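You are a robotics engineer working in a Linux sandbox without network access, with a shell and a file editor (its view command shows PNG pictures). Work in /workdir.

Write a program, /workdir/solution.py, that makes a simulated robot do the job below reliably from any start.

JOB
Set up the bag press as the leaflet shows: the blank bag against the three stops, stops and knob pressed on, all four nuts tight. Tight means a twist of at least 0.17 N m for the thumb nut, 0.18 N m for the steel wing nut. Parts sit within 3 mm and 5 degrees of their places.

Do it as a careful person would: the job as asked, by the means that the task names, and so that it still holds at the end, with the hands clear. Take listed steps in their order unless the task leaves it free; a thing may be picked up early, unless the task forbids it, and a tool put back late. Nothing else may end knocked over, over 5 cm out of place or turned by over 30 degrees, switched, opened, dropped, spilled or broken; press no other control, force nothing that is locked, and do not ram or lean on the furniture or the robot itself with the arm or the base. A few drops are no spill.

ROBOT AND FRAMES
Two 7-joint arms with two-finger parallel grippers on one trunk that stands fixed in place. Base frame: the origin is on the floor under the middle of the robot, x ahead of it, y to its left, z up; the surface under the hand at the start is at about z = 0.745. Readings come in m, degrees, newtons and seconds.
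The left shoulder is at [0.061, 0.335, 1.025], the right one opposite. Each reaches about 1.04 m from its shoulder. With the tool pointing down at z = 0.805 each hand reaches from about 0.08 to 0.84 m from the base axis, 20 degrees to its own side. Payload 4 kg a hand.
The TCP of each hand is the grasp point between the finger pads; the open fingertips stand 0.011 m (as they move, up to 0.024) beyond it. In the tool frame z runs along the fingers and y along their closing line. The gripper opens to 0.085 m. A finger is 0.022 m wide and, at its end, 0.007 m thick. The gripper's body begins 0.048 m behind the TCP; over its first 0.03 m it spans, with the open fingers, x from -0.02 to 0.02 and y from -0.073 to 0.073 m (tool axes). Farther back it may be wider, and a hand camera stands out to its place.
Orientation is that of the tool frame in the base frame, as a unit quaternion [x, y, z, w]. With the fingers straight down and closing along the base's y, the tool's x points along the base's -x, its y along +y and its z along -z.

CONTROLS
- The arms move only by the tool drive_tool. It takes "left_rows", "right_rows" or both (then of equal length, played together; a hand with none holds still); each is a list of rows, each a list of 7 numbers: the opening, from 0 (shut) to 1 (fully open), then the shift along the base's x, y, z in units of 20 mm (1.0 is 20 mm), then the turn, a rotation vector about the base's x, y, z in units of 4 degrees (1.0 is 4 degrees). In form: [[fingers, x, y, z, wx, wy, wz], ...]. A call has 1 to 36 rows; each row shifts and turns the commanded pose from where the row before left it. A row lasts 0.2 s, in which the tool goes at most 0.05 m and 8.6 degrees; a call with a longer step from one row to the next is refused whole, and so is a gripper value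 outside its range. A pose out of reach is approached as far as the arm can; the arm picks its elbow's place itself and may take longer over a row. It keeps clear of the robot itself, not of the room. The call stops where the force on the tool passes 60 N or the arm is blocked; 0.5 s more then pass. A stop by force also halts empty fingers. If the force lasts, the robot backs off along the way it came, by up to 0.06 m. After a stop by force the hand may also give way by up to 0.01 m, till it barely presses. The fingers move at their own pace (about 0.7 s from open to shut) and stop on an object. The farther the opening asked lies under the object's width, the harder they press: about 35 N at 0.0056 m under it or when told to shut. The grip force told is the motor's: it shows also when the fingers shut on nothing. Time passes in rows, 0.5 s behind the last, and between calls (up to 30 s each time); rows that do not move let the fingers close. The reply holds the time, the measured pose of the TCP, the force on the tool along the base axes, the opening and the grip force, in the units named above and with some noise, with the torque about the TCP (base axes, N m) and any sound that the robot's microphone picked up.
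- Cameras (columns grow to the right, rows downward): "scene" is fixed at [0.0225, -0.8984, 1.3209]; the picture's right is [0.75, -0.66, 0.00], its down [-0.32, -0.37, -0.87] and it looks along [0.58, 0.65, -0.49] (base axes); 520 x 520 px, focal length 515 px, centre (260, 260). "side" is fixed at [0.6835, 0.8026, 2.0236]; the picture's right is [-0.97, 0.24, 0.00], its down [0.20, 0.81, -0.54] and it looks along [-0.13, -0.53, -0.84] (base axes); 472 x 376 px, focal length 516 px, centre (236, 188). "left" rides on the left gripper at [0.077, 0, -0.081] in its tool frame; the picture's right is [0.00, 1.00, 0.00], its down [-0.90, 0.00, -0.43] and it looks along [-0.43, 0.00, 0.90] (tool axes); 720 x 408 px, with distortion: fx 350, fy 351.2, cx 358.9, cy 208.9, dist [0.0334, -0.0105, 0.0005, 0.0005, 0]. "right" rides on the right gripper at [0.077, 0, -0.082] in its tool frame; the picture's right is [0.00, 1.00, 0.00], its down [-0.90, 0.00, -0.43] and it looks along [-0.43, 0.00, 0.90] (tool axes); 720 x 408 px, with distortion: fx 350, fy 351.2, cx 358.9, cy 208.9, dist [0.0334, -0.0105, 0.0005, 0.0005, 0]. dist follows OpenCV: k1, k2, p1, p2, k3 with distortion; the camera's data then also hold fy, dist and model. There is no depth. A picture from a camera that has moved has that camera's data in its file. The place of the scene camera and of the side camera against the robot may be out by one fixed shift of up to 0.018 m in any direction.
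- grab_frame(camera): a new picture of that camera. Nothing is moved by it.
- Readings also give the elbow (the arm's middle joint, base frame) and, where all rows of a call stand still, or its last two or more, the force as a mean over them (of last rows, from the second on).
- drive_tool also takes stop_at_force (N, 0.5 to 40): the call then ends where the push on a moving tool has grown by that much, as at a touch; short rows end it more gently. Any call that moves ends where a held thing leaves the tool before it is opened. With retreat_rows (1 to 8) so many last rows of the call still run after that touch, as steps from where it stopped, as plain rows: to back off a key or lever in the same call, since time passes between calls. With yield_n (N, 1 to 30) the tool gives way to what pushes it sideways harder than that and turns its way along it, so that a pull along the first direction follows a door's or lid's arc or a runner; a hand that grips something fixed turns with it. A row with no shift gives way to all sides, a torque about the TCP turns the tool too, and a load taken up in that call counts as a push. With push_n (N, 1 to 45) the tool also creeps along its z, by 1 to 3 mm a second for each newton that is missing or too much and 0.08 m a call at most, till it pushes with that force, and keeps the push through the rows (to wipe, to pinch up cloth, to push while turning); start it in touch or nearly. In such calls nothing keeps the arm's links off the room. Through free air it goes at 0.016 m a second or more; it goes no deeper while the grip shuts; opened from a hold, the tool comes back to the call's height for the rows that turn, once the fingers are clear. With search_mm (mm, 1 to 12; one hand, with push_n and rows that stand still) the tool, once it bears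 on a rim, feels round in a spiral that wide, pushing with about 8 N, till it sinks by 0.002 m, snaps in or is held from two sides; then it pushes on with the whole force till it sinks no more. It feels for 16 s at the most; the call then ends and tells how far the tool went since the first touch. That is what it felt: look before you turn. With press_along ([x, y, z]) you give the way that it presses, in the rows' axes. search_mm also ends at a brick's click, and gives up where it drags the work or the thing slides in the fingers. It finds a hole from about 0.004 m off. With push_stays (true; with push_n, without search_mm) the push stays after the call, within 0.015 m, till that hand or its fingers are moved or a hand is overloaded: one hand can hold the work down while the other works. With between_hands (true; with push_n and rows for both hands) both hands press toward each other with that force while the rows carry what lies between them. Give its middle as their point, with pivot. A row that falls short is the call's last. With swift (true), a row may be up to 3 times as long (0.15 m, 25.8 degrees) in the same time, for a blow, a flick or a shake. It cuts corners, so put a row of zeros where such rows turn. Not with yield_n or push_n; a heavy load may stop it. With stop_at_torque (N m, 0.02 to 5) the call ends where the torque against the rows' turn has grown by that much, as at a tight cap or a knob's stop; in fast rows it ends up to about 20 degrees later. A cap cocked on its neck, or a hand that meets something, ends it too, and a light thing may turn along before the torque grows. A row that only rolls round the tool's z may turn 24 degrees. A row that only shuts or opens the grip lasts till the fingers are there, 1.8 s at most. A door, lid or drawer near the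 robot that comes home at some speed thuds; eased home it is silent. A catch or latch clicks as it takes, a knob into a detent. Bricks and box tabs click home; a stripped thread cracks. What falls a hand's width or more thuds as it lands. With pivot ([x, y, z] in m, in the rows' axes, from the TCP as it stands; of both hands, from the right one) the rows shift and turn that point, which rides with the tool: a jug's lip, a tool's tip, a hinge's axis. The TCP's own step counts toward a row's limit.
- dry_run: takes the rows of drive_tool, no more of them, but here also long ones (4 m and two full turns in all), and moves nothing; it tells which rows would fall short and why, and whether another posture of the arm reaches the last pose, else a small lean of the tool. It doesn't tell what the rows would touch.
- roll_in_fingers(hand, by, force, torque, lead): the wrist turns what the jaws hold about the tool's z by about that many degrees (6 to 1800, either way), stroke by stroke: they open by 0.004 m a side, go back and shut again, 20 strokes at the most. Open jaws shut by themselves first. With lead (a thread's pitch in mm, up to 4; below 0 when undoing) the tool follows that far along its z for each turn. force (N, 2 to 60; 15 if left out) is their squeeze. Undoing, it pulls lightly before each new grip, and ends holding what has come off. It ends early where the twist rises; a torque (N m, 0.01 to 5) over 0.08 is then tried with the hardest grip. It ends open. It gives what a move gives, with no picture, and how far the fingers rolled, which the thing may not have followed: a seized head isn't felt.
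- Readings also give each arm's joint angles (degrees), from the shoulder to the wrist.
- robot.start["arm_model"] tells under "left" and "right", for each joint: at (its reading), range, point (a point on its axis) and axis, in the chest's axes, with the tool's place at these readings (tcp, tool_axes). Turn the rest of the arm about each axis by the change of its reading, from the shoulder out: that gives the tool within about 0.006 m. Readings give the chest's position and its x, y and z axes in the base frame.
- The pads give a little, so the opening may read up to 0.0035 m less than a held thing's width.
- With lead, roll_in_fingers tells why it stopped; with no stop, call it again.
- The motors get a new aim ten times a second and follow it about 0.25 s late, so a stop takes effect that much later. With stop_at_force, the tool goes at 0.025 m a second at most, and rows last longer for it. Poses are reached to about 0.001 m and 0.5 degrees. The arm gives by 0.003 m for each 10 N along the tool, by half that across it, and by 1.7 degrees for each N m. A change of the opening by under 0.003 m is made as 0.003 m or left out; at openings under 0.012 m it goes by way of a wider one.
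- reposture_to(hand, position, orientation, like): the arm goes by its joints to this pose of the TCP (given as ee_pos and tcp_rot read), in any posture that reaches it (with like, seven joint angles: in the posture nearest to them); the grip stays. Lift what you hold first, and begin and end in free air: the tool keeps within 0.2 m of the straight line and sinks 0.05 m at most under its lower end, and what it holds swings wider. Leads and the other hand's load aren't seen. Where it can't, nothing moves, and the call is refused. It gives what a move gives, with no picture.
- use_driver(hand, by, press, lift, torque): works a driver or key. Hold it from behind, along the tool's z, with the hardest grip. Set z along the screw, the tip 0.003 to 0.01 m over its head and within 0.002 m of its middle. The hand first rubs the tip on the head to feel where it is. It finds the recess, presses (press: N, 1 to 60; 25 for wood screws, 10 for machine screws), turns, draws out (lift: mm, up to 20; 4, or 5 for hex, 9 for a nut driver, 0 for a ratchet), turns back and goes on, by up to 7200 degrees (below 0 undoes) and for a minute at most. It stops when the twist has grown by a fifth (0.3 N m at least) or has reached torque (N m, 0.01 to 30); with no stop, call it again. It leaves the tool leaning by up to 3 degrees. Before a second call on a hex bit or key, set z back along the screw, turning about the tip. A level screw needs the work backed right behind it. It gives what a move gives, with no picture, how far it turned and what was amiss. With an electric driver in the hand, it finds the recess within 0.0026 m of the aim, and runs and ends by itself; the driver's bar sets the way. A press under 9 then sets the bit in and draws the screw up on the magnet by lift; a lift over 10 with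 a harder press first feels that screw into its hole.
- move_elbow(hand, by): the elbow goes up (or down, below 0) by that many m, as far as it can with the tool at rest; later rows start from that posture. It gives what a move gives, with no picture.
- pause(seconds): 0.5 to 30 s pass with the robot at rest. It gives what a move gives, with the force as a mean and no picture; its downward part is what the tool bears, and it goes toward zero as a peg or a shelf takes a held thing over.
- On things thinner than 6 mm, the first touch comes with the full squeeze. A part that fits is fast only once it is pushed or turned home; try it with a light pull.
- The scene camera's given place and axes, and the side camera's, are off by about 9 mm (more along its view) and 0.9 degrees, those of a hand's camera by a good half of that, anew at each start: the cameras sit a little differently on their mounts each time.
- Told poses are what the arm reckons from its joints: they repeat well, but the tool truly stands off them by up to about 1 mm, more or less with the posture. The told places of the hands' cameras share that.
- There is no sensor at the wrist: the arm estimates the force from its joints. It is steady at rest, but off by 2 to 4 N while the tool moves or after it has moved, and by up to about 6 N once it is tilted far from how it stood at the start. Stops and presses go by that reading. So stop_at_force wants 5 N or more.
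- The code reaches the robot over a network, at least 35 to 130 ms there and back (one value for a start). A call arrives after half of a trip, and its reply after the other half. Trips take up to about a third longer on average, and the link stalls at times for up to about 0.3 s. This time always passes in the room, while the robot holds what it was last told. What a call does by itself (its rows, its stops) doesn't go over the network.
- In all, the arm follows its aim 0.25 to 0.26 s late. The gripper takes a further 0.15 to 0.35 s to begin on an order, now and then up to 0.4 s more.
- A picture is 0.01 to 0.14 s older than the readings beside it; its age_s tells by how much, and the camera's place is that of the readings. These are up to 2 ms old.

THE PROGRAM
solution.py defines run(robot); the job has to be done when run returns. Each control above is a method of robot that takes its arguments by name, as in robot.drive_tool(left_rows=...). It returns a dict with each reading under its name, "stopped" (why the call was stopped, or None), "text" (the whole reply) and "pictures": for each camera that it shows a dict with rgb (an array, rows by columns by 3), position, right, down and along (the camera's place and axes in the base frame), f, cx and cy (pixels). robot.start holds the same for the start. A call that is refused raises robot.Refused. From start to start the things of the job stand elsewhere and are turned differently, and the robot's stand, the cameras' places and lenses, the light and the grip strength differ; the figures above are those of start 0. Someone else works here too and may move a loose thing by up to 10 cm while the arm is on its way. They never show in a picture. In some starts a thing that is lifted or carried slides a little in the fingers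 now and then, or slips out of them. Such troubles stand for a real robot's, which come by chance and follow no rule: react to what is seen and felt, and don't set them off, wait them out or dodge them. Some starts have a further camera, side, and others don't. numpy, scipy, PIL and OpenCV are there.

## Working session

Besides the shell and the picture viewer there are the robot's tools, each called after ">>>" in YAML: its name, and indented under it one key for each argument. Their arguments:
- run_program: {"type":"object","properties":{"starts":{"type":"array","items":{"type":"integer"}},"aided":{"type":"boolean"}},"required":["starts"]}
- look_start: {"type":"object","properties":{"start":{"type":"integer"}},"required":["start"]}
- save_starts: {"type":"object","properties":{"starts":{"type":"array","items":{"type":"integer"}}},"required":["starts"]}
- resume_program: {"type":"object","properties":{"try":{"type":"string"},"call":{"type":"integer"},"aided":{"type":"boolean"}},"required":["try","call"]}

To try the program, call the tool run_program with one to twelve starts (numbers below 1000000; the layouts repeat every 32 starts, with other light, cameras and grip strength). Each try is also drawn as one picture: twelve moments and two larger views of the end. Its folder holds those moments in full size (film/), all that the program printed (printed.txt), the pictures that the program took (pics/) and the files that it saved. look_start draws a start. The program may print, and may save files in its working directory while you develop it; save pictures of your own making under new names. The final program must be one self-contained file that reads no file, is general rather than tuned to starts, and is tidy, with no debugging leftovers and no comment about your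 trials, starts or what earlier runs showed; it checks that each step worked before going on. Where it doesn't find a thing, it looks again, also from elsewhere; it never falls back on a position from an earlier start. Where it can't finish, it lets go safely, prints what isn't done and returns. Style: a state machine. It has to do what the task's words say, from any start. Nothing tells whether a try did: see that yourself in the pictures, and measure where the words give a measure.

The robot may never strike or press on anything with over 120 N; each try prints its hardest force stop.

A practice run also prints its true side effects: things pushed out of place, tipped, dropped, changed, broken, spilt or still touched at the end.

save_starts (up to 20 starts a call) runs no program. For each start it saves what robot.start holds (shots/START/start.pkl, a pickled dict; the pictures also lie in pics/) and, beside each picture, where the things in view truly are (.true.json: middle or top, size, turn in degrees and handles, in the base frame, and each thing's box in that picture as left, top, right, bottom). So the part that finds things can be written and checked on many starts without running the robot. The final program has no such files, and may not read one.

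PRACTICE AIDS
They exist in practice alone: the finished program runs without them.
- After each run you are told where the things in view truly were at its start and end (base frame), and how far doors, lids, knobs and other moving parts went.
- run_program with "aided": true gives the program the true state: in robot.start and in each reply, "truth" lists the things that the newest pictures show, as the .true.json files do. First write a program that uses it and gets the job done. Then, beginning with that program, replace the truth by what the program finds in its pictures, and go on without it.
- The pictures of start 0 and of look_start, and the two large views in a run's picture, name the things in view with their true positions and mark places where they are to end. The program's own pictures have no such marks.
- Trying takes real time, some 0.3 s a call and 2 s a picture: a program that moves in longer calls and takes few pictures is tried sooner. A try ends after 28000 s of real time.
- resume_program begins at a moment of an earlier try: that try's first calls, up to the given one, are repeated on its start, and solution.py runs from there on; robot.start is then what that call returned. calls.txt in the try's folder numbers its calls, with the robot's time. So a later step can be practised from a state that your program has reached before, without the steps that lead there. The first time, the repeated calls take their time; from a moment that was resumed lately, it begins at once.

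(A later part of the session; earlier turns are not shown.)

>>> run_program:
  starts: [257,260,261,266,268,270,273]

```text
start 257: the program ran to its end; ended at 1677 s after 885 calls; force stops 0; side effects: none; picture: runs/037_start257/film.png
truly, at the start (base frame, m): screen rest middle [0.581, -0.224, 0.765], turned 52.0 degrees; screen rest middle [0.517, -0.297, 0.765], turned -156.0 degrees; hinge block middle [0.593, -0.342, 0.764], turned 168.0 degrees; hinge block middle [0.689, -0.479, 0.764], turned -59.0 degrees; hinge bar middle [0.638, 0.282, 0.776], turned -90.0 degrees; hinge keeper middle [0.363, -0.392, 0.758], turned 164.0 degrees; hinge keeper middle [0.604, -0.463, 0.758], turned -15.0 degrees; flat paper bag middle [0.704, 0.29, 0.815], turned -90.0 degrees; small printing screen middle [0.497, 0.367, 0.768], turned -80.0 degrees; clamp jaw middle [0.529, -0.382, 0.759], turned -90.0 degrees; clamp jaw middle [0.529, -0.444, 0.759], turned -90.0 degrees; small squeegee middle [0.697, -0.34, 0.789], turned -90.0 degrees; register stop middle [0.41, -0.28, 0.763], turned -33.0 degrees; register stop middle [0.4, -0.322, 0.763], turned 0.0 degrees; register stop middle [0.433, -0.339, 0.763], turned 166.0 degrees; thumb nut middle [0.511, -0.221, 0.762], turned -115.0 degrees
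truly, at the end (base frame, m): screen rest middle [0.451, 0.054, 0.783], turned -90.0 degrees; screen rest middle [0.451, -0.113, 0.783], turned -90.0 degrees; hinge block middle [0.665, 0.089, 0.782], turned -92.0 degrees; hinge block middle [0.665, -0.148, 0.782], turned -90.0 degrees; hinge bar middle [0.639, -0.027, 0.794], turned -90.0 degrees; hinge keeper middle [0.666, 0.089, 0.797], turned -93.0 degrees; hinge keeper middle [0.665, -0.148, 0.797], turned -90.0 degrees; flat paper bag middle [0.546, -0.049, 0.773], turned -90.0 degrees; small printing screen middle [0.546, -0.028, 0.789], turned -90.0 degrees; clamp jaw middle [0.643, 0.028, 0.795], turned -90.0 degrees; clamp jaw middle [0.643, -0.083, 0.795], turned -90.0 degrees; small squeegee middle [0.409, -0.028, 0.807], turned 90.0 degrees; register stop middle [0.548, 0.106, 0.781], turned -116.0 degrees; register stop middle [0.478, 0.093, 0.781], turned 65.0 degrees; register stop middle [0.478, -0.151, 0.781], turned 75.0 degrees; thumb nut middle [0.669, 0.089, 0.81], turned 155.0 degrees
stop: it does not sit at its place
The bag press is set up.
left 0 t 1677 real 2130 calls 885

start 260: the program ran to its end; ended at 589 s after 369 calls; force stops 0; side effects: none; picture: runs/037_start260/film.png
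truly, at the start (base frame, m): screen rest middle [0.662, -0.425, 0.765], turned 3.0 degrees; screen rest middle [0.26, -0.208, 0.765], turned 101.0 degrees; hinge block middle [0.578, -0.267, 0.764], turned -112.0 degrees; hinge block middle [0.51, -0.357, 0.764], turned -90.0 degrees; hinge bar middle [0.704, 0.254, 0.776], turned 78.0 degrees; hinge keeper middle [0.573, -0.532, 0.758], turned 25.0 degrees; hinge keeper middle [0.5, -0.441, 0.758], turned -48.0 degrees; flat paper bag middle [0.604, 0.24, 0.815], turned -90.0 degrees; small printing screen middle [0.363, 0.268, 0.768], turned -99.0 degrees; clamp jaw middle [0.429, -0.432, 0.759], turned -90.0 degrees; clamp jaw middle [0.429, -0.494, 0.759], turned -90.0 degrees; small squeegee middle [0.597, -0.39, 0.789], turned -90.0 degrees; register stop middle [0.308, -0.278, 0.763], turned 39.0 degrees; register stop middle [0.31, -0.357, 0.763], turned -90.0 degrees; register stop middle [0.241, -0.404, 0.754], turned 87.0 degrees; thumb nut middle [0.352, -0.309, 0.762], turned -34.0 degrees
truly, at the end (base frame, m): screen rest middle [0.662, -0.425, 0.765], turned 3.0 degrees; screen rest middle [0.26, -0.208, 0.765], turned 101.0 degrees; hinge block middle [0.578, -0.267, 0.764], turned -112.0 degrees; hinge block middle [0.51, -0.357, 0.764], turned -90.0 degrees; hinge bar middle [0.704, 0.254, 0.776], turned 78.0 degrees; hinge keeper middle [0.573, -0.532, 0.758], turned 25.0 degrees; hinge keeper middle [0.5, -0.441, 0.758], turned -48.0 degrees; flat paper bag middle [0.604, 0.24, 0.815], turned -90.0 degrees; small printing screen middle [0.363, 0.268, 0.768], turned -99.0 degrees; clamp jaw middle [0.429, -0.432, 0.759], turned -90.0 degrees; clamp jaw middle [0.429, -0.494, 0.759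], turned -90.0 degrees; small squeegee middle [0.597, -0.39, 0.789], turned -90.0 degrees; register stop middle [0.447, 0.055, 0.781], turned -171.0 degrees; register stop middle [0.378, 0.042, 0.781], turned -101.0 degrees; register stop middle [0.314, -0.436, 0.763], turned 61.0 degrees; thumb nut middle [0.352, -0.309, 0.762], turned -34.0 degrees
Not done: stop, rest, rest, hinge block, hinge block, hinge bar, keeper, keeper, thumb nut, thumb nut, bag, screen, jaw, jaw, wing nut, wing nut, knob, squeegee
left 18 t 589 real 757 calls 369

start 261: the program ran to its end; ended at 1680 s after 895 calls; force stops 2, the hardest at 60 N; side effects: none; picture: runs/037_start261/film.png
truly, at the start (base frame, m): screen rest middle [0.67, -0.286, 0.765], turned 33.0 degrees; screen rest middle [0.756, -0.418, 0.765], turned 72.0 degrees; hinge block middle [0.584, -0.549, 0.764], turned 161.0 degrees; hinge block middle [0.61, -0.357, 0.764], turned -90.0 degrees; hinge bar middle [0.638, 0.232, 0.776], turned -90.0 degrees; hinge keeper middle [0.68, -0.537, 0.758], turned 43.0 degrees; hinge keeper middle [0.47, -0.49, 0.758], turned 1.0 degrees; flat paper bag middle [0.704, 0.24, 0.815], turned -90.0 degrees; small printing screen middle [0.447, 0.316, 0.768], turned 90.0 degrees; clamp jaw middle [0.529, -0.432, 0.759], turned -90.0 degrees; clamp jaw middle [0.529, -0.494, 0.759], turned -90.0 degrees; small squeegee middle [0.697, -0.39, 0.789], turned -90.0 degrees; register stop middle [0.379, -0.291, 0.763], turned -22.0 degrees; register stop middle [0.379, -0.376, 0.763], turned -124.0 degrees; register stop middle [0.395, -0.415, 0.763], turned 171.0 degrees; thumb nut middle [0.443, -0.31, 0.762], turned -43.0 degrees
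truly, at the end (base frame, m): screen rest middle [0.45, 0.004, 0.783], turned -90.0 degrees; screen rest middle [0.45, -0.162, 0.783], turned -90.0 degrees; hinge block middle [0.665, -0.197, 0.782], turned -90.0 degrees; hinge block middle [0.665, 0.039, 0.782], turned -90.0 degrees; hinge bar middle [0.639, -0.08, 0.794], turned -90.0 degrees; hinge keeper middle [0.665, 0.039, 0.797], turned -91.0 degrees; hinge keeper middle [0.665, -0.197, 0.797], turned -90.0 degrees; flat paper bag middle [0.546, -0.099, 0.773], turned -90.0 degrees; small printing screen middle [0.546, -0.079, 0.789], turned -90.0 degrees; clamp jaw middle [0.643, -0.025, 0.795], turned -91.0 degrees; clamp jaw middle [0.643, -0.135, 0.795], turned -90.0 degrees; small squeegee middle [0.408, -0.08, 0.807], turned 90.0 degrees; register stop middle [0.547, 0.056, 0.781], turned 82.0 degrees; register stop middle [0.477, 0.043, 0.781], turned -10.0 degrees; register stop middle [0.478, -0.201, 0.781], turned -118.0 degrees; thumb nut middle [0.668, 0.039, 0.81], turned 40.0 degrees
The bag press is set up.
left 0 t 1680 real 2157 calls 895

start 266: the program ran to its end; ended at 1151 s after 603 calls; force stops 0; side effects: none; picture: runs/037_start266/film.png
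truly, at the start (base frame, m): screen rest middle [0.433, -0.257, 0.765], turned 160.0 degrees; screen rest middle [0.562, -0.27, 0.765], turned -14.0 degrees; hinge block middle [0.778, -0.308, 0.764], turned 24.0 degrees; hinge block middle [0.625, -0.3, 0.764], turned -135.0 degrees; hinge bar middle [0.54, 0.224, 0.776], turned -176.0 degrees; hinge keeper middle [0.677, -0.155, 0.758], turned 95.0 degrees; hinge keeper middle [0.374, -0.341, 0.758], turned 95.0 degrees; flat paper bag middle [0.704, 0.34, 0.815], turned -90.0 degrees; small printing screen middle [0.461, 0.377, 0.768], turned -10.0 degrees; clamp jaw middle [0.529, -0.332, 0.759], turned -90.0 degrees; clamp jaw middle [0.529, -0.394, 0.759], turned -90.0 degrees; small squeegee middle [0.665, -0.443, 0.787], turned 58.0 degrees; register stop middle [0.379, -0.175, 0.763], turned 24.0 degrees; register stop middle [0.386, -0.283, 0.763], turned -31.0 degrees; register stop middle [0.427, -0.327, 0.763], turned 32.0 degrees; thumb nut middle [0.457, -0.201, 0.762], turned -111.0 degrees
truly, at the end (base frame, m): screen rest middle [0.45, -0.063, 0.783], turned -90.0 degrees; screen rest middle [0.45, 0.103, 0.783], turned -90.0 degrees; hinge block middle [0.665, 0.138, 0.782], turned -90.0 degrees; hinge block middle [0.665, -0.098, 0.783], turned -88.0 degrees; hinge bar middle [0.639, 0.019, 0.794], turned -90.0 degrees; hinge keeper middle [0.664, 0.139, 0.797], turned -90.0 degrees; hinge keeper middle [0.665, -0.097, 0.798], turned -91.0 degrees; flat paper bag middle [0.703, 0.34, 0.815], turned -90.0 degrees; small printing screen middle [0.461, 0.377, 0.768], turned -10.0 degrees; clamp jaw middle [0.529, -0.332, 0.759], turned -90.0 degrees; clamp jaw middle [0.529, -0.394,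 0.759], turned -90.0 degrees; small squeegee middle [0.665, -0.443, 0.787], turned 58.0 degrees; register stop middle [0.546, 0.155, 0.781], turned -66.0 degrees; register stop middle [0.477, 0.142, 0.781], turned -116.0 degrees; register stop middle [0.477, -0.102, 0.781], turned 24.0 degrees; thumb nut middle [0.667, 0.138, 0.81], turned -69.0 degrees
rest: it does not go down
hinge block: the arm found no way
bag: it does not lie flat on the plate
Not done: bag, screen, jaw, jaw, wing nut, wing nut, knob, squeegee
left 8 t 1151 real 1524 calls 603

start 268: the program ran to its end; ended at 1826 s after 937 calls; force stops 0; side effects: none; picture: runs/037_start268/film.png
truly, at the start (base frame, m): screen rest middle [0.528, -0.25, 0.765], turned -90.0 degrees; screen rest middle [0.36, -0.391, 0.765], turned 44.0 degrees; hinge block middle [0.593, -0.219, 0.764], turned -54.0 degrees; hinge block middle [0.614, -0.33, 0.764], turned 139.0 degrees; hinge bar middle [0.638, 0.282, 0.776], turned -90.0 degrees; hinge keeper middle [0.597, -0.387, 0.758], turned 92.0 degrees; hinge keeper middle [0.625, -0.481, 0.758], turned 48.0 degrees; flat paper bag middle [0.704, 0.29, 0.815], turned -90.0 degrees; small printing screen middle [0.476, 0.285, 0.768], turned 112.0 degrees; clamp jaw middle [0.529, -0.382, 0.759], turned -90.0 degrees; clamp jaw middle [0.529, -0.444, 0.759], turned -90.0 degrees; small squeegee middle [0.784, -0.376, 0.787], turned 170.0 degrees; register stop middle [0.367, -0.284, 0.763], turned 40.0 degrees; register stop middle [0.41, -0.307, 0.763], turned -90.0 degrees; register stop middle [0.41, -0.369, 0.763], turned -90.0 degrees; thumb nut middle [0.467, -0.245, 0.762], turned -90.0 degrees
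truly, at the end (base frame, m): screen rest middle [0.451, 0.054, 0.783], turned -90.0 degrees; screen rest middle [0.451, -0.112, 0.783], turned -90.0 degrees; hinge block middle [0.665, 0.089, 0.782], turned -92.0 degrees; hinge block middle [0.666, -0.147, 0.782], turned -90.0 degrees; hinge bar middle [0.639, -0.029, 0.794], turned -90.0 degrees; hinge keeper middle [0.666, 0.089, 0.797], turned -90.0 degrees; hinge keeper middle [0.666, -0.148, 0.797], turned -90.0 degrees; flat paper bag middle [0.545, -0.048, 0.773], turned -90.0 degrees; small printing screen middle [0.546, -0.028, 0.789], turned -90.0 degrees; clamp jaw middle [0.643, 0.026, 0.795], turned -90.0 degrees; clamp jaw middle [0.643, -0.084, 0.795], turned -90.0 degrees; small squeegee middle [0.408, -0.029, 0.807], turned -90.0 degrees; register stop middle [0.548, 0.106, 0.781], turned 123.0 degrees; register stop middle [0.478, 0.092, 0.781], turned -167.0 degrees; register stop middle [0.478, -0.152, 0.781], turned -24.0 degrees; thumb nut middle [0.669, 0.089, 0.81], turned -103.0 degrees
The bag press is set up.
left 0 t 1826 real 2312 calls 937

start 270: the program ran to its end; ended at 1299 s after 773 calls; force stops 0; side effects: none; picture: runs/037_start270/film.png
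truly, at the start (base frame, m): screen rest middle [0.694, -0.135, 0.765], turned -109.0 degrees; screen rest middle [0.8, -0.347, 0.765], turned -81.0 degrees; hinge block middle [0.756, -0.133, 0.764], turned -12.0 degrees; hinge block middle [0.757, -0.409, 0.762], turned -57.0 degrees; hinge bar middle [0.738, 0.382, 0.776], turned -90.0 degrees; hinge keeper middle [0.603, -0.202, 0.758], turned 16.0 degrees; hinge keeper middle [0.887, -0.268, 0.758], turned 26.0 degrees; flat paper bag middle [0.804, 0.39, 0.815], turned -90.0 degrees; small printing screen middle [0.571, 0.399, 0.768], turned 1.0 degrees; clamp jaw middle [0.629, -0.282, 0.759], turned -90.0 degrees; clamp jaw middle [0.629, -0.344, 0.759], turned -90.0 degrees; small squeegee middle [0.797, -0.24, 0.789], turned -90.0 degrees; register stop middle [0.51, -0.145, 0.763], turned -90.0 degrees; register stop middle [0.473, -0.179, 0.763], turned 8.0 degrees; register stop middle [0.519, -0.285, 0.763], turned -128.0 degrees; thumb nut middle [0.599, -0.12, 0.762], turned 30.0 degrees
truly, at the end (base frame, m): screen rest middle [0.551, 0.153, 0.783], turned -90.0 degrees; screen rest middle [0.551, -0.012, 0.783], turned -90.0 degrees; hinge block middle [0.765, -0.048, 0.782], turned -90.0 degrees; hinge block middle [0.765, 0.189, 0.782], turned -93.0 degrees; hinge bar middle [0.739, 0.072, 0.794], turned -90.0 degrees; hinge keeper middle [0.765, 0.188, 0.799], turned -90.0 degrees; hinge keeper middle [0.765, -0.048, 0.797], turned -90.0 degrees; flat paper bag middle [0.805, 0.39, 0.815], turned -91.0 degrees; small printing screen middle [0.571, 0.399, 0.768], turned 1.0 degrees; clamp jaw middle [0.629, -0.282, 0.759], turned -90.0 degrees; clamp jaw middle [0.629, -0.344, 0.759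], turned -90.0 degrees; small squeegee middle [0.797, -0.24, 0.789], turned -90.0 degrees; register stop middle [0.647, 0.205, 0.781], turned 42.0 degrees; register stop middle [0.578, 0.192, 0.781], turned 67.0 degrees; register stop middle [0.578, -0.052, 0.781], turned 140.0 degrees; thumb nut middle [0.599, -0.12, 0.762], turned 30.0 degrees
hinge block: it slipped out of the fingers
hinge block: it slipped out of the fingers
hinge block: it is not where it was seen
keeper: it does not sit at its place
Not done: keeper, thumb nut, thumb nut, bag, screen, jaw, jaw, wing nut, wing nut, knob, squeegee
left 11 t 1299 real 1390 calls 773

start 273: the program ran to its end; ended at 1735 s after 892 calls; force stops 0; side effects: none; picture: runs/037_start273/film.png
truly, at the start (base frame, m): screen rest middle [0.622, -0.241, 0.765], turned -107.0 degrees; screen rest middle [0.402, -0.062, 0.762], turned -173.0 degrees; hinge block middle [0.418, -0.377, 0.764], turned -132.0 degrees; hinge block middle [0.59, -0.448, 0.764], turned 149.0 degrees; hinge bar middle [0.688, 0.332, 0.776], turned -90.0 degrees; hinge keeper middle [0.803, -0.369, 0.758], turned -47.0 degrees; hinge keeper middle [0.726, -0.416, 0.758], turned 162.0 degrees; flat paper bag middle [0.754, 0.34, 0.815], turned -90.0 degrees; small printing screen middle [0.545, 0.332, 0.768], turned -90.0 degrees; clamp jaw middle [0.579, -0.332, 0.759], turned -90.0 degrees; clamp jaw middle [0.579, -0.394, 0.759], turned -90.0 degrees; small squeegee middle [0.702, -0.218, 0.787], turned 54.0 degrees; register stop middle [0.432, -0.224, 0.763], turned 76.0 degrees; register stop middle [0.444, -0.259, 0.763], turned -13.0 degrees; register stop middle [0.443, -0.304, 0.763], turned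 -127.0 degrees; thumb nut middle [0.497, -0.192, 0.762], turned -149.0 degrees
truly, at the end (base frame, m): screen rest middle [0.501, 0.103, 0.783], turned -90.0 degrees; screen rest middle [0.5, -0.063, 0.783], turned -90.0 degrees; hinge block middle [0.715, 0.137, 0.782], turned -90.0 degrees; hinge block middle [0.715, -0.099, 0.782], turned -88.0 degrees; hinge bar middle [0.689, 0.018, 0.794], turned -90.0 degrees; hinge keeper middle [0.715, 0.138, 0.797], turned -90.0 degrees; flat paper bag middle [0.596, 0.001, 0.773], turned -90.0 degrees; small printing screen middle [0.596, 0.02, 0.789], turned -90.0 degrees; clamp jaw middle [0.693, 0.073, 0.795], turned -91.0 degrees; clamp jaw middle [0.692, -0.037, 0.795], turned -91.0 degrees; small squeegee middle [0.458, 0.022, 0.807], turned 90.0 degrees; register stop middle [0.528, 0.142, 0.781], turned -145.0 degrees; register stop middle [0.598, 0.155, 0.781], turned -52.0 degrees; register stop middle [0.528, -0.102, 0.781], turned -65.0 degrees; thumb nut middle [0.719, 0.138, 0.81], turned -41.0 degrees; thumb nut middle [0.718, -0.098, 0.811], turned 52.0 degrees
stop: it is not home
The bag press is set up.
left 0 t 1735 real 2356 calls 892
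```

```bash
cd /workdir && cat runs/037_start260/log.txt | cut -c1-220 | sed -n 1,200p | tail -150
```

```text
   hunch [0.543 -0.246 0.762] None
choose stop #70 t188 v1 right
follow_hunch stop #70 t188 v1 right
   hunch [0.237 -0.296 0.753] None
choose stop #74 t193 v1 right
follow_hunch stop #74 t193 v1 right
   hunch [0.277 -0.149 0.762] None
choose stop #78 t203 v1 right
follow_hunch stop #78 t203 v1 right
   hunch [0.232 0.246 0.753] None
choose stop #83 t211 v1 left
follow_hunch stop #83 t211 v1 left
   hunch [0.352 -0.329 0.762] None
choose stop #88 t224 v1 right
follow_hunch stop #88 t224 v1 right
   hunch [0.594 0.055 0.78] None
choose stop #93 t233 v1 left
inspect stop #93 t233 v1 left
   inspect stop ([-0.659 -2.0 0.693] [0.309 -0.28 0.754] 1.865 0 1.081)
plan stop #97 t240 v2 left
   transfer left final 0.237 w 18.0 pick [0.309 -0.28 0.783] -148.1 [0 0 -0] put [0.449 0.054 0.801] 0.055 [0 -0 0]
grasp stop #97 t240 v2 left
   pregrasp [-1.043 1.238 -0] [0 -0 -0.013] (61.6 78.8) 0.753
   gripped 0.018 0.018 [0.101 0.271 -0.346]
carry stop #103 t250 v3 left
   held ([-0.534 -0.003 -0] [-0 0.001 0]) ([-0.781 -0.001 0.001] [-0 5.9 0]) (0.544 0.639)
   base [-0.465 -0.931 0] 0.995
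seat stop #105 t255 v5 left
   seat [0.153 -0.119 8.4] [-0.115 -0.116 -0.055] [1.4 -1.1 1.2] stopped in row 8 (left hand): the force on the too
   HEARD heard: snap
   seat [-0.647 2.2 -1.099] [-0.802 -0.002 -0.055] [2.0 -2.0 1.8] stopped in row 2 (left hand): it sank and bears ag
fasten stop #111 t267 v5 left
press stop #111 t267 v5 left
   pressed [0.134 -0.7 0.471] [0.3 0.6 3.1] False
check stop #114 t273 v5 left
   in place [-0.007 -0.073 -0.716] [0.08 -0.209 -0.344] 0.812 0.956
choose stop #118 t276 v6 left
inspect stop #118 t276 v6 left
   inspect stop ([-1.068 -1.901 1.853] [0.31 -0.359 0.754] 5.6 0 1.127)
plan stop #122 t282 v7 left
   transfer left final 0.944 w 18.0 pick [0.308 -0.356 0.783] -54.4 [-8.1 -5.8 0] put [0.378 0.043 0.801] -74.9 [-9.7 -2.6 0]
grasp stop #122 t282 v7 left
   pregrasp [0.778 -0.711 -0] [-0 -0 0.015] (57.0 78.8) 0.697
   gripped 0.018 0.018 [-1.022 0.035 0.172]
carry stop #128 t291 v8 left
   held ([-0.357 -0.006 -0] [0 -0.001 0]) ([0.537 -0.006 -1.15] [0 -1.428 0]) (0.691 0.775)
   base [-1.381 0.165 0] 0.994
seat stop #130 t296 v10 left
   seat [0.08 -0.147 8.3] [0.038 -0.143 0.045] [-0.3 -1.4 1.2] stopped in row 7 (left hand): the force on the too
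   seat [-0.02 2.6 -0.563] [-2.3 -0.998 -0.559] [-0.1 -1.3 2.2] stopped in row 2 (left hand): it sank and bears ag
fasten stop #136 t313 v10 left
press stop #136 t313 v10 left
   HEARD heard: snap
   pressed [-0.209 0.009 0.371] [-0.3 -1 3.5] True
check stop #139 t319 v10 left
   in place [-0.083 0.14 -1.267] [0.29 0.028 -1.155] 0.807 0.905
choose stop #143 t322 v11 left
inspect stop #143 t322 v11 left
   inspect stop ([0.839 -0.177 1.033] [0.252 -0.404 0.754] -3.7 90.0 1.227)
plan stop #148 t333 v12 right
   transfer right STAGE 2.5 w 18.0 pick [0.249 -0.404 0.774] -3.6 [1.239 20.0 -0] put [0.322 -0.437 0.783] 0 [0 20.0 -0]
grasp stop #148 t333 v12 right
   pregrasp [0.724 0.049 0] [0 0 -0.011] (69.8 94.8) 0.714
   gripped 0.018 0.018 [-0.34 0.038 -0.051]
carry stop #154 t341 v13 right
   held ([-1.348 -0.005 -0.001] [-0 0.001 -0]) ([-0.674 -0.009 -1.043] [-0 -0.845 -0]) (0.706 0.777)
set_down stop #156 t342 v14 right
   set down [-0.087 -0.376 0.263] None
choose stop #160 t348 v14 right
inspect stop #160 t348 v14 right
   inspect stop ([1.265 0.286 -0.237] [0.325 -0.437 0.763] 1.075 90.0 1.227)
plan stop #164 t351 v15 right
   transfer right STAGE 1.692 w 18.0 pick [0.317 -0.437 0.784] -0.858 [0.075 5.0 -0] put [0.316 -0.437 0.784] -30.0 [2.5 4.3 -0]
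grasp stop #164 t351 v15 right
   pregrasp [-0.292 -0.062 -0] [0 0 -0.112] (70.4 94.8) 0.72
   gripped 0.018 0.018 [-0.414 -0.054 -0.753]
carry stop #170 t360 v16 right
   held ([-1.305 -0.004 -0] [-0 0.006 -0]) ([-1.68 -0.004 0.488] [-0 0.756 -0.001]) (0.77 0.792)
set_down stop #172 t362 v17 right
   set down [-0.409 -0.009 0.214] None
choose stop #176 t367 v17 right
inspect stop #176 t367 v17 right
   inspect stop ([1.577 -0.245 -0.208] [0.324 -0.442 0.763] -29.6 90.0 1.2)
plan stop #180 t370 v18 right
   transfer right STAGE 1.692 w 18.0 pick [0.317 -0.438 0.784] -29.9 [2.5 4.3 -0] put [0.316 -0.437 0.784] -30.0 [2.5 4.3 -0]
grasp stop #180 t370 v18 right
   pregrasp [-0.053 0.316 -0] [0 0 0.122] (73.3 94.8) 0.749
   gripped 0.018 0.018 [-0.234 0.149 -0.266]
carry stop #186 t379 v19 right
   held ([-1.136 -0.003 -0] [-0 0.008 -0]) ([-1.391 -0.002 0.33] [-0 0.978 -0.001]) (0.764 0.795)
set_down stop #188 t380 v20 right
   set down [-0.346 0.238 -0.101] None
choose stop #192 t385 v20 right
inspect stop #192 t385 v20 right
   inspect stop ([1.53 -0.375 0.118] [0.324 -0.442 0.763] -30.2 90.0 1.179)
plan stop #196 t388 v21 right
   transfer right STAGE 1.692 w 18.0 pick [0.317 -0.438 0.784] -30.0 [2.5 4.3 -0] put [0.316 -0.437 0.784] -30.0 [2.5 4.3 -0]
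grasp stop #196 t388 v21 right
   pregrasp [0.001 -0.078 -0] [0 0 0.161] (73.9 94.8) 0.756
   gripped 0.018 0.018 [0.015 0.37 -0.487]
carry stop #202 t398 v22 right
   held ([-1.543 -0.003 -0] [-0 0.008 -0]) ([-2.0 -0.002 0.547] [-0 0.496 -0.001]) (0.757 0.778)
set_down stop #204 t399 v23 right
   set down [-0.166 -0.693 0.033] None
choose stop #208 t404 v23 right
inspect stop #208 t404 v23 right
   inspect stop ([1.548 -0.625 -0.044] [0.324 -0.442 0.763] -119.6 90.0 1.2)
plan stop #212 t407 v24 right
   transfer right STAGE 1.692 w 18.0 pick [0.317 -0.438 0.784] -29.6 [2.5 4.3 -0] put [0.316 -0.437 0.784] -30.0 [2.5 4.3 -0]
grasp stop #212 t407 v24 right
   pregrasp [-0.25 0.464 -0] [0 0 0.027] (74.3 94.8) 0.76
   gripped 0.018 0.018 [0.123 0.521 -0.197]
carry stop #218 t416 v25 right
   held ([-1.42 -0.002 -0] [-0 0.008 -0]) ([-1.654 -0.001 0.288] [-0 0.561 -0]) (0.792 0.809)
set_down stop #220 t417 v26 right
   set down [-0.289 -0.097 -0.176] None
choose stop #224 t422 v26 right
inspect stop #224 t422 v26 right
   inspect stop ([1.709 -0.596 0.184] [0.324 -0.442 0.763] -30.5 90.0 1.203)
plan stop #228 t425 v27 right
   transfer right STAGE 1.692 w 18.0 pick [0.317 -0.438 0.784] -30.5 [2.5 4.3 -0] put [0.316 -0.437 0.784] -30.0 [2.5 4.3 -0]
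grasp stop #228 t425 v27 right
   pregrasp [-0.373 0.289 -0] [0 0 0.1] (71.7 94.8) 0.733
   gripped 0.018 0.018 [-0.035 -0.26 -0.283]
carry stop #234 t434 v28 right
   held ([-1.463 -0.005 -0] [-0 0.005 -0]) ([-1.882 -0.005 0.471] [-0 0.409 -0.002]) (0.781 0.806)
set_down stop #236 t435 v29 right
   set down [0.247 0.102 -0.073] None
choose stop #240 t440 v29 right
inspect stop #240 t440 v29 right
   inspect stop ([1.225 -0.192 0.071] [0.324 -0.441 0.763] -119.7 90.0 1.2)
plan stop #244 t444 v30 right
   transfer right STAGE 1.692 w 18.0 pick [0.317 -0.437 0.784] -29.7 [2.5 4.3 -0] put [0.316 -0.437 0.784] -30.0 [2.5 4.3 -0]
grasp stop #244 t444 v30 right
   pregrasp [-0.119 0.236 -0] [0 0 0.157] (74.7 94.8) 0.764
   gripped 0.018 0.018 [0.543 -0.244 -0.033]
carry stop #250 t453 v31 right
   held ([-1.443 -0.003 -0] [-0 0.008 -0]) ([-1.974 -0.003 0.654] [-0 0.65 -0.001]) (0.773 0.794)
set_down stop #252 t454 v32 right
   set down [0.341 -0.386 0.226] None
choose stop #256 t459 v32 right
inspect stop #256 t459 v32 right
   inspect stop ([1.654 -0.166 -0.221] [0.325 -0.442 0.763] -29.4 90.0 1.212)
plan stop #260 t462 v33 right
   transfer right STAGE 1.692 w 18.0 pick [0.318 -0.438 0.784] -30.2 [2.5 4.3 -0] put [0.316 -0.437 0.784] -30.0 [2.5 4.3 -0]
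grasp stop #260 t462 v33 right
   pregrasp [-0.363 0.266 -0] [0 -0 0.07] (72.4 94.8) 0.741
   gripped 0.018 0.018 [0.169 -0.013 -0.1]
carry stop #266 t471 v34 right
   held ([-1.355 -0.003 -0] [-0 0.007 -0]) ([-2.0 -0 0.839] [-0 0.596 -0.001]) (0.764 0.804)
```

```bash
cd /workdir && cat src/g_plan.py
```

```text
# ---------------------------------------------------------------- planning ways and looks

SIGHT = np.array([-np.sin(np.radians(19)), 0, np.cos(np.radians(19))])


def route(world, arm, goal, load=None):
    """Waypoints from the arm's aim to the goal that keep the hand and its load clear of everything, or None."""
    hand = hand_boxes(max(arm.opening, arm.asked_opening), min(arm.opening, arm.asked_opening))

    def clearance(pose):
        if load is None:
            return world.clearance(hand, pose)
        return min(world.clearance(hand, pose, load), world.clearance(load.shape.boxes, pose @ load.in_hand, load))

    def above(pose, z, back):
        p = np.r_[pose.p[:2] + back * unit(arm.shoulder + 0.3 * X - pose.p)[:2], max(z, pose.p[2])]
        return Pose(p, pose.R)

    start = arm.aim
    ends = [(end.p, clearance(end)) for end in (start, goal)]
    ways = [[goal]] + [[above(start, z, back), above(goal, z, back), goal]
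                       for z in (0.84, 0.87, 0.91, 0.96, 1.02, 1.08) for back in (0, 0.06, 0.15)]
    for enough, way in itertools.product((min(0.018, 0.005 + 0.08 * distance(start, goal)), 0.005), ways):
        poses = [pose for pose, _ in arm.course(way, 0.015, 6)]
        spans = arm.posture(np.array([pose.p for pose in poses]), np.array([pose.R for pose in poses]))[0]
        if 0.25 < spans.min() and spans.max() < 0.73 and all(
                clearance(pose) >= min(enough, *(gap - MM + 0.2 * np.linalg.norm(pose.p - p) for p, gap in ends)) for pose in poses):
            return way
    return None


def viewpoint(world, arm, target, span, yaw=None, *but, along=Z):
    """A pose of the tool from which its camera sees the target, or None: about this far off, with this yaw, along this line."""
    options = []
    for new_yaw, tip, more in itertools.product(range(-180, 180, 15), (-20, -10, 0, 10, 20), (0, 0.04, 0.1)):
        for away in (0, 12, 24, 36):
            outward = np.cross(unit((target - arm.shoulder) * (1, 1, 0)), Z)
            R = turn(outward, away) @ turn(Z, new_yaw) @ turn(Y, -tip) @ DOWN
            turned = abs(wrap(new_yaw - (arm.yaw if yaw is None else yaw))) / (150 if yaw is None else 20)
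            options.append((target - R @ (CAMERA_PLACE + (span + more) * SIGHT), R, turned + abs(tip) / 30 + away / 15 + more / 0.04))
    p, R, cost = map(np.array, zip(*options))
    cost += arm.strain(p, R) + 5 * ramp(np.abs(R @ SIGHT @ along), 0.6, 0.25)
    around = target + box(-12, 12, -12, 12, 0, 5) * MM
    for i in np.argsort(cost)[:min(400, np.isfinite(cost).sum())]:
        pose = Pose(p[i], R[i])
        if world.clearance(hand_boxes(FULL_OPENING), pose, enough=0.03) >= 0.025 and not any(
                thing.shape.hides(thing.pose.inv(around), thing.pose.inv(pose(CAMERA_PLACE))).any()
                for thing in world.others(*but) if thing.shape.radius > 0.05 and thing.shape.gaps(thing.pose.inv([target]))[0] > 0.02):
            return pose
    return None


# ---------------------------------------------------------------- planning grasps

PLAY = 5 * MM
HOVER = 0.05
# Ways to open the fingers round a thing, the roomiest first: play on each side, shift along the closing line, and a cost.
GAPES = [(PLAY, 0, 0), (3 * MM, 0, 0.7), (3.5 * MM, 2 * MM, 1.5), (3.5 * MM, -2 * MM, 1.5)]


def footing(kind, grasps, pose, level, easy_lean):
    """By grasp and by the thing's symmetry: what the tool's lean costs; infinite where the hand would meet this level."""
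    p, R = grasps.at([pose @ same for same in kind.same])
    lean = np.degrees(np.arccos(np.clip(-R[..., 2, 2], -1, 1)))
    cost = np.where((lean < 2.6 * easy_lean) & (np.abs(R[..., 2, 1]) < 0.5), (lean / easy_lean) ** 2, np.inf)
    for width in np.unique(grasps.width):
        chosen = np.isfinite(cost) & (grasps.width == width)[:, None]
        heights = p[chosen][:, 2:] + R[chosen][:, 2] @ box_corners(hand_boxes(width + 2 * PLAY, width)).T - level
        cost[chosen] += np.where((heights[:, :48].min(1) > 1.4 * MM) & (heights[:, 48:].min(1) > 8 * MM), 0, np.inf)
    return cost


def way_out(tool):
    """The direction nearest to upward in which the fingers can leave what lies between them."""
    return unit(Z - tool.R[:, 1] * tool.R[2, 1])


def roomiest_gape(world, tool, width, *but):
    """How the fingers can open at this pose and leave it: (play, shift, cost), with an infinite cost if they cannot."""
    for play, shift, cost in GAPES:
        boxes, pose = hand_boxes(width + 2 * play, width), tool.shifted(shift * tool.R[:, 1])
        body = world.clearance(boxes[6:], pose, *but) - 4 * MM
        if body < -2 * MM:
            break
        gap = min(body, world.clearance(boxes[:6], pose, *but))
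        if gap > 0.7 * MM:
            gap = min(gap, *(world.clearance(boxes, pose.shifted(rise * way_out(pose)), *but) for rise in (0.012, 0.03)))
        if gap > 0.7 * MM:
            return play, shift, cost + ramp(gap, 4 * MM, MM)
    return 0.0, 0.0, np.inf


def steadiness(kind, resting):
    """How steadily the thing stands like this: the width of its foot against its height."""
    corners = resting(kind.shape.corners)
    foot = corners[corners[:, 2] < 0.3 * MM, :2]
    return min(np.ptp(foot @ turn(Z, yaw)[:2, 0]) for yaw in range(0, 180, 10)) / corners[:, 2].max()


class End:
    """One end of a transfer: what each grasp costs an arm with the thing at this pose."""

    def __init__(self, world, arm, thing, grasps, pose, cost, rise=HOVER):
        self.world, self.arm, self.thing, self.grasps = world, arm, thing, grasps
        self.poses = [pose @ same for same in thing.kind.same]
        self.cost, self.gapes = cost.copy(), {}
        rows, columns = np.nonzero(np.isfinite(cost))
        rotations = np.array([pose.R for pose in self.poses])[columns]
        p = np.array([pose.p for pose in self.poses])[columns] + np.einsum("nij,nj->ni", rotations, grasps.p[rows])
        R = rotations @ grasps.R[rows]
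        self.cost[rows, columns] += np.maximum(arm.strain(p, R), arm.strain(p + rise * Z, R))

    def best(self, grasp):
        """The thing's pose that suits the grasp best, with the fingers' play and shift there."""
        column = self.cost[grasp].argmin()
        return self.poses[column], *self.gapes[grasp, column]

    def check(self, grasp):
        """Charges the grasp for how near the hand comes to other things; tells whether that was known already."""
        column = self.cost[grasp].argmin()
        if (grasp, column) in self.gapes:
            return True
        tool = self.poses[column] @ self.grasps[grasp]
        *self.gapes[grasp, column], cost = roomiest_gape(self.world, tool, self.grasps.width[grasp], self.thing)
        self.cost[grasp, column] += cost
        return False


@dataclasses.dataclass
class Transfer:
    """How an arm takes a thing from one pose to another; `take` and `hold` are the tool's poses in the thing's frame."""
    arm: Arm
    start: Pose
    goal: Pose
    take: Pose
    hold: Pose
    width: float
    first_opening: float
    last_opening: float
    cost: float
    final: bool = True
    rough: bool = False


def grasp_costs(start, goal):
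    return start.grasps.cost + start.cost.min(1) + goal.cost.min(1)


def cheapest_transfer(start, goal, limit=np.inf):
    """The cheapest transfer between two ends of one arm, or None if there is none under the limit."""
    while True:
        total = grasp_costs(start, goal)
        grasp = total.argmin()
        if total[grasp] >= limit:
            return None
        if start.check(grasp) and goal.check(grasp):
            (first, play, shift), (last, last_play, last_shift) = start.best(grasp), goal.best(grasp)
            width = goal.grasps.width[grasp]
            return Transfer(start.arm, first, last, start.grasps[grasp] @ Pose(shift * Y), goal.grasps[grasp], width,
                            start.grasps.width[grasp] + 2 * play, width + 2 * (last_play - abs(last_shift)), total[grasp])


def turns_of(kind, resting, step):
    """The resting in all its distinct turns about the upright."""
    period = 360 // sum(angle_between(same.R @ resting.R[2], resting.R[2]) < 1 for same in kind.same)
    return [placed(yaw=yaw) @ resting for yaw in range(0, period, step)]


def detours(kind, footings, goal_footing, toll):
    """For each resting, about what it costs to reach the goal from it by setting the thing down at least once more."""
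    def between(a, b):
        return (kind.holds.cost + a.min(1) + b.min(1)).min()

    hops = np.array([[between(a, b) for b in footings] for a in footings]) + toll + 1
    onward = np.array([between(a, goal_footing) for a in footings])
    for _ in range(2):
        onward = np.minimum(onward, (hops + onward).min(1))
    return (hops + onward).min(1)


def plan_transfer(world, arms, thing, goal, entry, toll):
    """The next transfer on the thing's cheapest way to the goal; every setting down on the way costs the toll."""
    kind = thing.kind
    start_footing = footing(kind, kind.takes, thing.pose, thing.pose(thing.shape.corners)[:, 2].min(), 30)
    goal_footing = footing(kind, kind.holds, goal, PLATE_LEVEL, 15)
    starts = [End(world, arm, thing, kind.takes, thing.pose, start_footing + bias) for arm, bias in arms.items()]
    goals = [End(world, arm, thing, kind.holds, goal, goal_footing, entry + 0.02) for arm in arms]
    chosen, least = None, 21 + 3 * toll
    for start, end in zip(starts, goals):
        transfer = cheapest_transfer(start, end, least)
        if transfer:
            chosen, least = transfer, transfer.cost
    if least < toll + 1 or kind is BAG:
        return chosen

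    footings = [footing(kind, kind.holds, resting, 0, 30) + 1.5 * ramp(steadiness(kind, resting), 0.3, 0.05) for resting in kind.restings]
    rest_costs, options = detours(kind, footings, goal_footing, toll), []
    wishes = [thing.place, (0.5, 0)] + [arm.easy_spot for arm in arms]
    for spot, (resting, stand, detour) in itertools.product(world.free_spots(thing, wishes), zip(kind.restings, footings, rest_costs)):
        if np.isfinite(start_footing.min(1) + stand.min(1)).any():
            for way in turns_of(kind, resting, 30):
                stages = [End(world, arm, thing, kind.holds, way.shifted(spot), stand) for arm in arms]
                onward = min(detour, *(grasp_costs(stage, end).min() for stage, end in zip(stages, goals)))
                options += [(grasp_costs(start, stage).min() + toll + onward, onward, start, stage, stages, detour)
                            for start, stage in zip(starts, stages)]
    for bound, onward, start, stage, stages, detour in sorted(options, key=lambda option: option[0])[:150]:
        if bound >= least - 0.2:
            break
        if world.has_room(thing, stage.poses[0]):
            transfer = cheapest_transfer(start, stage, least - toll - onward)
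            if transfer:
                limit = min(detour, least - toll - transfer.cost)
                nexts = [cheapest_transfer(a, b, limit) for a, b in zip(stages, goals)]
                total = transfer.cost + toll + min([detour] + [onward.cost for onward in nexts if onward])
                if total < least:
                    chosen, least, transfer.final = transfer, total, False
    return chosen


def plan_moving_aside(world, arms, thing):
    """A transfer that sets the thing down on a free spot, lying as it does now; or None."""
    kind, resting, transfers = thing.kind, nearest_resting(thing.kind, thing.pose)[0], []
    start_footing = footing(kind, kind.takes, thing.pose, thing.pose(thing.shape.corners)[:, 2].min(), 30)
    stand = footing(kind, kind.holds, resting, 0, 30)
    for arm, bias in arms.items():
        start = End(world, arm, thing, kind.takes, thing.pose, start_footing + bias)
        spot = world.free_spots(thing, [arm.easy_spot], MAT_LEVEL)[0]
        transfers += [cheapest_transfer(start, End(world, arm, thing, kind.holds, way.shifted(spot), stand), 12)
                      for way in turns_of(kind, resting, 30) if world.has_room(thing, way.shifted(spot))]
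    return min((dataclasses.replace(transfer, final=False) for transfer in transfers if transfer), key=lambda it: it.cost, default=None)


def rough_grips(thing):
    """All level closing lines across the thing, whatever its faces, and across the bar's studs: (cost, the tool's pose, the width)."""
    points = thing.pose(thing.shape.points)
    for part in [points] + [thing.pose(stud * MM) for stud in BAR_PINS if thing.kind is BAR]:
        low, size = part.min(0), np.ptp(part, axis=0)
        for yaw, lean in itertools.product(range(0, 360, 15), (0, 15, -15, 20, -20, 30, -30, 45, -45)):
            R = turn(Z, yaw) @ turn(Y, lean) @ DOWN
            for share, ahead in itertools.product((0.15, 0.35, 0.5, 0.6), (-12, -6, 0, 6, 12)):
                tips = low + size * (0.5, 0.5, share) + ahead * MM * unit(R[:, 0] * (1, 1, 0)) + 6 * MM * abs(R[2, 0]) * Z
                local = (points - tips) @ R
                across = local[(np.abs(local[:, 0]) < 11 * MM) & (local[:, 2] < -MM), 1]
                width = np.ptp(across) if len(across) > 5 else 0
                if 5 * MM < width < 0.07:
                    tool = Pose(tips + R @ (0, across.min() + width / 2, -fingertip(width)), R)
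                    yield abs(ahead) / 6 + 3 * share + abs(lean) / 30 + width / 0.02 + 2 * (part is not points), tool, width


def plan_rough_transfer(world, arms, thing):
    """For a thing that no proper grasp reaches: a transfer that carries it, as it lies, to a freer spot; or None."""
    grips, options, goals = list(rough_grips(thing)), [], {}
    p, R = np.reshape([tool.p for _, tool, _ in grips], (-1, 3)), np.reshape([tool.R for _, tool, _ in grips], (-1, 3, 3))
    foot = np.r_[thing.place[:2], thing.pose(thing.shape.corners)[:, 2].min()]
    for arm, bias in arms.items():
        strains = np.maximum(arm.strain(p, R), arm.strain(p + HOVER * Z, R))
        options += [(cost + bias + strain, arm, tool, width) for (cost, tool, width), strain in zip(grips, strains) if strain < np.inf]
        spot = world.free_spots(thing, [arm.easy_spot], PLATE_LEVEL if thing.kind is BAR else MAT_LEVEL)[0]
        ways = [thing.pose.turned(turn(Z, yaw), foot).shifted(spot - foot) for yaw in sorted(range(-120, 121, 15), key=abs)]
        goals[arm] = [way for way in ways if distance(way, thing.pose) > 0.05 and world.has_room(thing, way)]
    for cost, arm, tool, width in sorted(options, key=lambda option: option[0]):
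        if box_gaps(tool.inv(thing.pose(thing.shape.points)), hand_boxes(width + 2 * PLAY)).min() > 2 * MM:
            (play, shift, extra), hold = roomiest_gape(world, tool, width, thing), thing.pose.inv @ tool
            for goal in goals[arm] * bool(extra < np.inf):
                put = goal @ hold
                if arm.strain(put.p, put.R) < 2 and roomiest_gape(world, put, width, thing)[0] == PLAY:
                    return Transfer(arm, thing.pose, goal, hold @ Pose(shift * Y), hold, width, width + 2 * play, width + 2 * PLAY,
                                    cost + extra, False, True)
    return None


def plan_righting(world, arms, nut):
    """For a wing nut that lies flat: a transfer by its wing tips that stands it up so far that it drops onto its foot; or None.

    The fingers brush the ground with their corners; the lower a wing tip lies, the less they may lean.
    """
    tips = nut.pose(np.array([(-19.7, 0, 18), (19.7, 0, 18)]) * MM)
    width, floor = np.linalg.norm((tips[1] - tips[0])[:2]), world.ground(tips)[tips[:, 2].argmin()]
    across = unit((tips[1] - tips[0]) * (1, 1, 0))
    ahead = np.cross(Z, across) * np.sign(np.cross(Z, across) @ nut.pose.R[:, 2])
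    height, options = tips[:, 2].min() + 1.6 * MM - floor, []
    for arm, bias in arms.items():
        spots = world.free_spots(nut, [nut.place, arm.easy_spot], MAT_LEVEL)
        for lean, short, spot, yaw in itertools.product((6, 10, 14, 20, 26, 32), (0, 8, 16, 20, 24), spots, range(-150, 181, 30)):
            R = turn(Z, heading(ahead)) @ turn(Y, lean) @ DOWN
            tool = Pose(np.r_[tips.mean(0)[:2], floor - MM] + 3 * MM * ahead - R @ (11 * MM, 0, fingertip(width)), R)
            overlap, swing = (3 * MM * ahead - height * Z) @ R[:, 2], nut.pose.tilt - short
            goal = Pose(R=turn(Z, yaw) @ turn(np.cross(ahead, Z), swing) @ nut.pose.R)
            goal = goal.shifted(spot - goal(nut.shape.corners)[:, 2].min() * Z)
            put = goal @ nut.pose.inv @ tool
            options.append((bias + 12 * ramp(overlap, 4 * MM, 0) + (lean / 30) ** 2 + (short / 16) ** 2 + ((swing - lean) / 58) ** 4
                            + abs(yaw) / 180 + np.linalg.norm(spot - nut.place) / 0.3
                            + arm.strain(tool.p, tool.R) + arm.strain(put.p, put.R), arm, tool, goal))
    for cost, arm, tool, goal in sorted((option for option in options if option[0] < np.inf), key=lambda option: option[0])[:300]:
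        (play, shift, extra), hold = roomiest_gape(world, tool.raised(4 * MM), width, nut), nut.pose.inv @ tool
        if extra < np.inf and roomiest_gape(world, goal @ hold, width, nut)[0] == PLAY:
            return Transfer(arm, nut.pose, goal, hold @ Pose(shift * Y), hold, width, width + 2 * play, width + 2 * PLAY, cost + extra, False)
    return None


def plan_putting_aside(world, arm, thing):
    """A pose in which the arm can set down the thing as it now holds it, or None."""
    options = []
    hand = hand_boxes(arm.opening + 2 * PLAY, arm.opening)
    for spot, resting, same, yaw in itertools.product(world.free_spots(thing, [thing.place, arm.easy_spot]),
                                                      thing.kind.restings, thing.kind.same, range(0, 360, 30)):
        pose = placed(*spot, yaw) @ resting @ same
        tool = pose @ thing.in_hand.inv
        lean = angle_between(tool.R[:, 2], -Z)
        if lean < 70:
            options.append((lean / 20 + np.linalg.norm(spot - thing.place) / 0.2 + arm.strain(tool.p, tool.R), pose))
    for cost, pose in sorted(options, key=lambda option: option[0]):
        if np.isfinite(cost) and world.has_room(thing, pose) and world.clearance(hand, pose @ thing.in_hand.inv, thing) > 0.3 * MM:
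            return pose
    return None


# ---------------------------------------------------------------- planning presses and strokes

def fingertip_stance(world, arms, point, *but, reach=np.zeros(3)):
    """An arm and a pose at which its shut fingertips stand on the point, or None; they can go on by `reach`, flat side first."""
    options, yaws = [], heading(reach) + np.array([90, -90]) if reach.any() else range(0, 360, 15)
    for (arm, bias), yaw, lean in itertools.product(arms.items(), yaws, (0, 12, -12, 22, -22, 32, -32, 42, -42)):
        R = turn(Z, yaw) @ turn(Y, lean) @ DOWN
        corner = np.array([6.35 * MM * np.sign(-R[2, 0]) * (lean != 0), 0, fingertip(0) - 4.65 * MM])
        p = point + 4.65 * MM * Z - R @ corner
        strain = arm.strain(np.array([p, p + reach, p + 0.03 * Z]), np.array([R] * 3)).max()
        options.append((bias + strain + (lean / 22) ** 2 + abs(wrap(yaw - arm.yaw)) / 360, arm, Pose(p, R)))
    for cost, arm, pose in sorted(options, key=lambda option: option[0]):
        if np.isfinite(cost) and all(world.clearance(hand_boxes(0), pose.shifted(shift + 4 * MM * Z), *but) > 3 * MM
                                     for shift in (0 * reach, reach)):
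            return arm, pose
    return None


def hover_pose(world, arm, thing, tool, landmarks):
    """A pose near this one of the tool from which its camera sees most of the landmarks past the held thing."""
    ahead = unit(tool.R[:, 0] * (1, 1, 0))
    hand, options = hand_boxes(arm.opening), [(0.0, tool)]
    for (back, aside), rise in itertools.product(((0.05, 0), (0.03, 0), (0, 0), (0.02, 0.07), (0.02, -0.07), (-0.04, 0.05), (-0.04, -0.05)),
                                                 (0, 0.03, 0.07)):
        pose = tool.shifted(-back * ahead + aside * np.cross(Z, ahead) + rise * Z)
        held, eye = pose @ thing.in_hand, pose(CAMERA_PLACE)
        if arm.strain(pose.p, pose.R) < np.inf and min(world.clearance(hand, pose, thing), world.clearance(thing.shape.boxes, held, thing)) > 0.01:
            sight = pose.inv(landmarks) - CAMERA_PLACE
            shown = (np.abs(np.degrees(np.arctan2(-sight[:, 0], sight[:, 2])) - 25) < 27) & (np.abs(sight[:, 1]) < 0.9 * sight[:, 2])
            for shape, at in ((thing.shape, held), (finger_shape(round(arm.opening / MM)), pose)):
                shown &= ~shape.hides(at.inv(landmarks), at.inv(eye), 3 * MM)
            options.append(((shown * unit(eye - landmarks)[:, 2] / np.linalg.norm(sight, axis=1)).sum(), pose))
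    return max(options, key=lambda option: option[0])[1]


class Strokes:
    """The tool's poses round a nut, by their yaw; the lean either turns with the nut or stays toward the shoulder."""

    def __init__(self, world, arm, nut, height, opening, lean, carried):
        self.arm, self.lean, self.carried = arm, lean, carried
        self.tips, self.reach = nut.pose.p + height * Z, fingertip(0.022)
        self.outward = unit((nut.pose.p - arm.shoulder) * (1, 1, 0))
        yaws = heading(self.outward) + np.arange(-160, 161, 10)
        poses = [self.at(yaw) for yaw in yaws]
        free = [arm.strain(pose.p, pose.R) < 2.6 and arm.posture(pose.p + 0.035 * Z, pose.R)[0] < 0.7295 and abs(arm.winding(pose, yaw)) < 166
                and world.clearance(hand_boxes(opening), pose, nut) > 2 * MM for pose, yaw in zip(poses, yaws)]
        runs = [[yaw for _, yaw in run] for ok, run in itertools.groupby(zip(free, yaws), key=lambda pair: pair[0]) if ok]
        run = max(runs, key=len, default=[0])
        self.last, self.first = run[0], run[-1]

    def at(self, yaw, rise=0.0):
        if self.carried:
            R = turn(Z, yaw) @ turn(Y, self.lean) @ DOWN
        else:
            R = turn(np.cross(self.outward, Z), self.lean) @ turn(Z, yaw) @ DOWN
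        return Pose(self.tips + rise * Z - self.reach * R[:, 2], R)

    def sweep(self, start, end, rise, gently=False, **options):
        """Turns the tool from one yaw to another."""
        step = 8 if gently or self.carried and self.lean else 20
        yaws = np.linspace(start, end, 2 + int(abs(end - start) / step))
        self.arm.move(self.at(start, rise)) if distance(self.arm.aim, self.at(start, rise)) > 0.2 * MM else None
        return self.arm.move(*[self.at(yaw, rise) for yaw in yaws[1:]], swing=step + 0.3, **options)


def plan_strokes(world, arms, nut, height, opening, carried):
    """The widest and least leaning strokes that an arm can make round the nut, or None."""
    leans = (0, -10, -16, -22, -28, 22) if carried else (0, 4, 8, 12, 16)
    enough = 60 if carried else 230
    options = []
    for (arm, bias), lean in itertools.product(arms.items(), leans):
        strokes = Strokes(world, arm, nut, height, opening, lean, carried)
        if strokes.first - strokes.last >= enough:
            options.append((bias + abs(lean) / 6 + 300 / (strokes.first - strokes.last), strokes))
    return min(options, key=lambda option: option[0], default=(0, None))[1]
```

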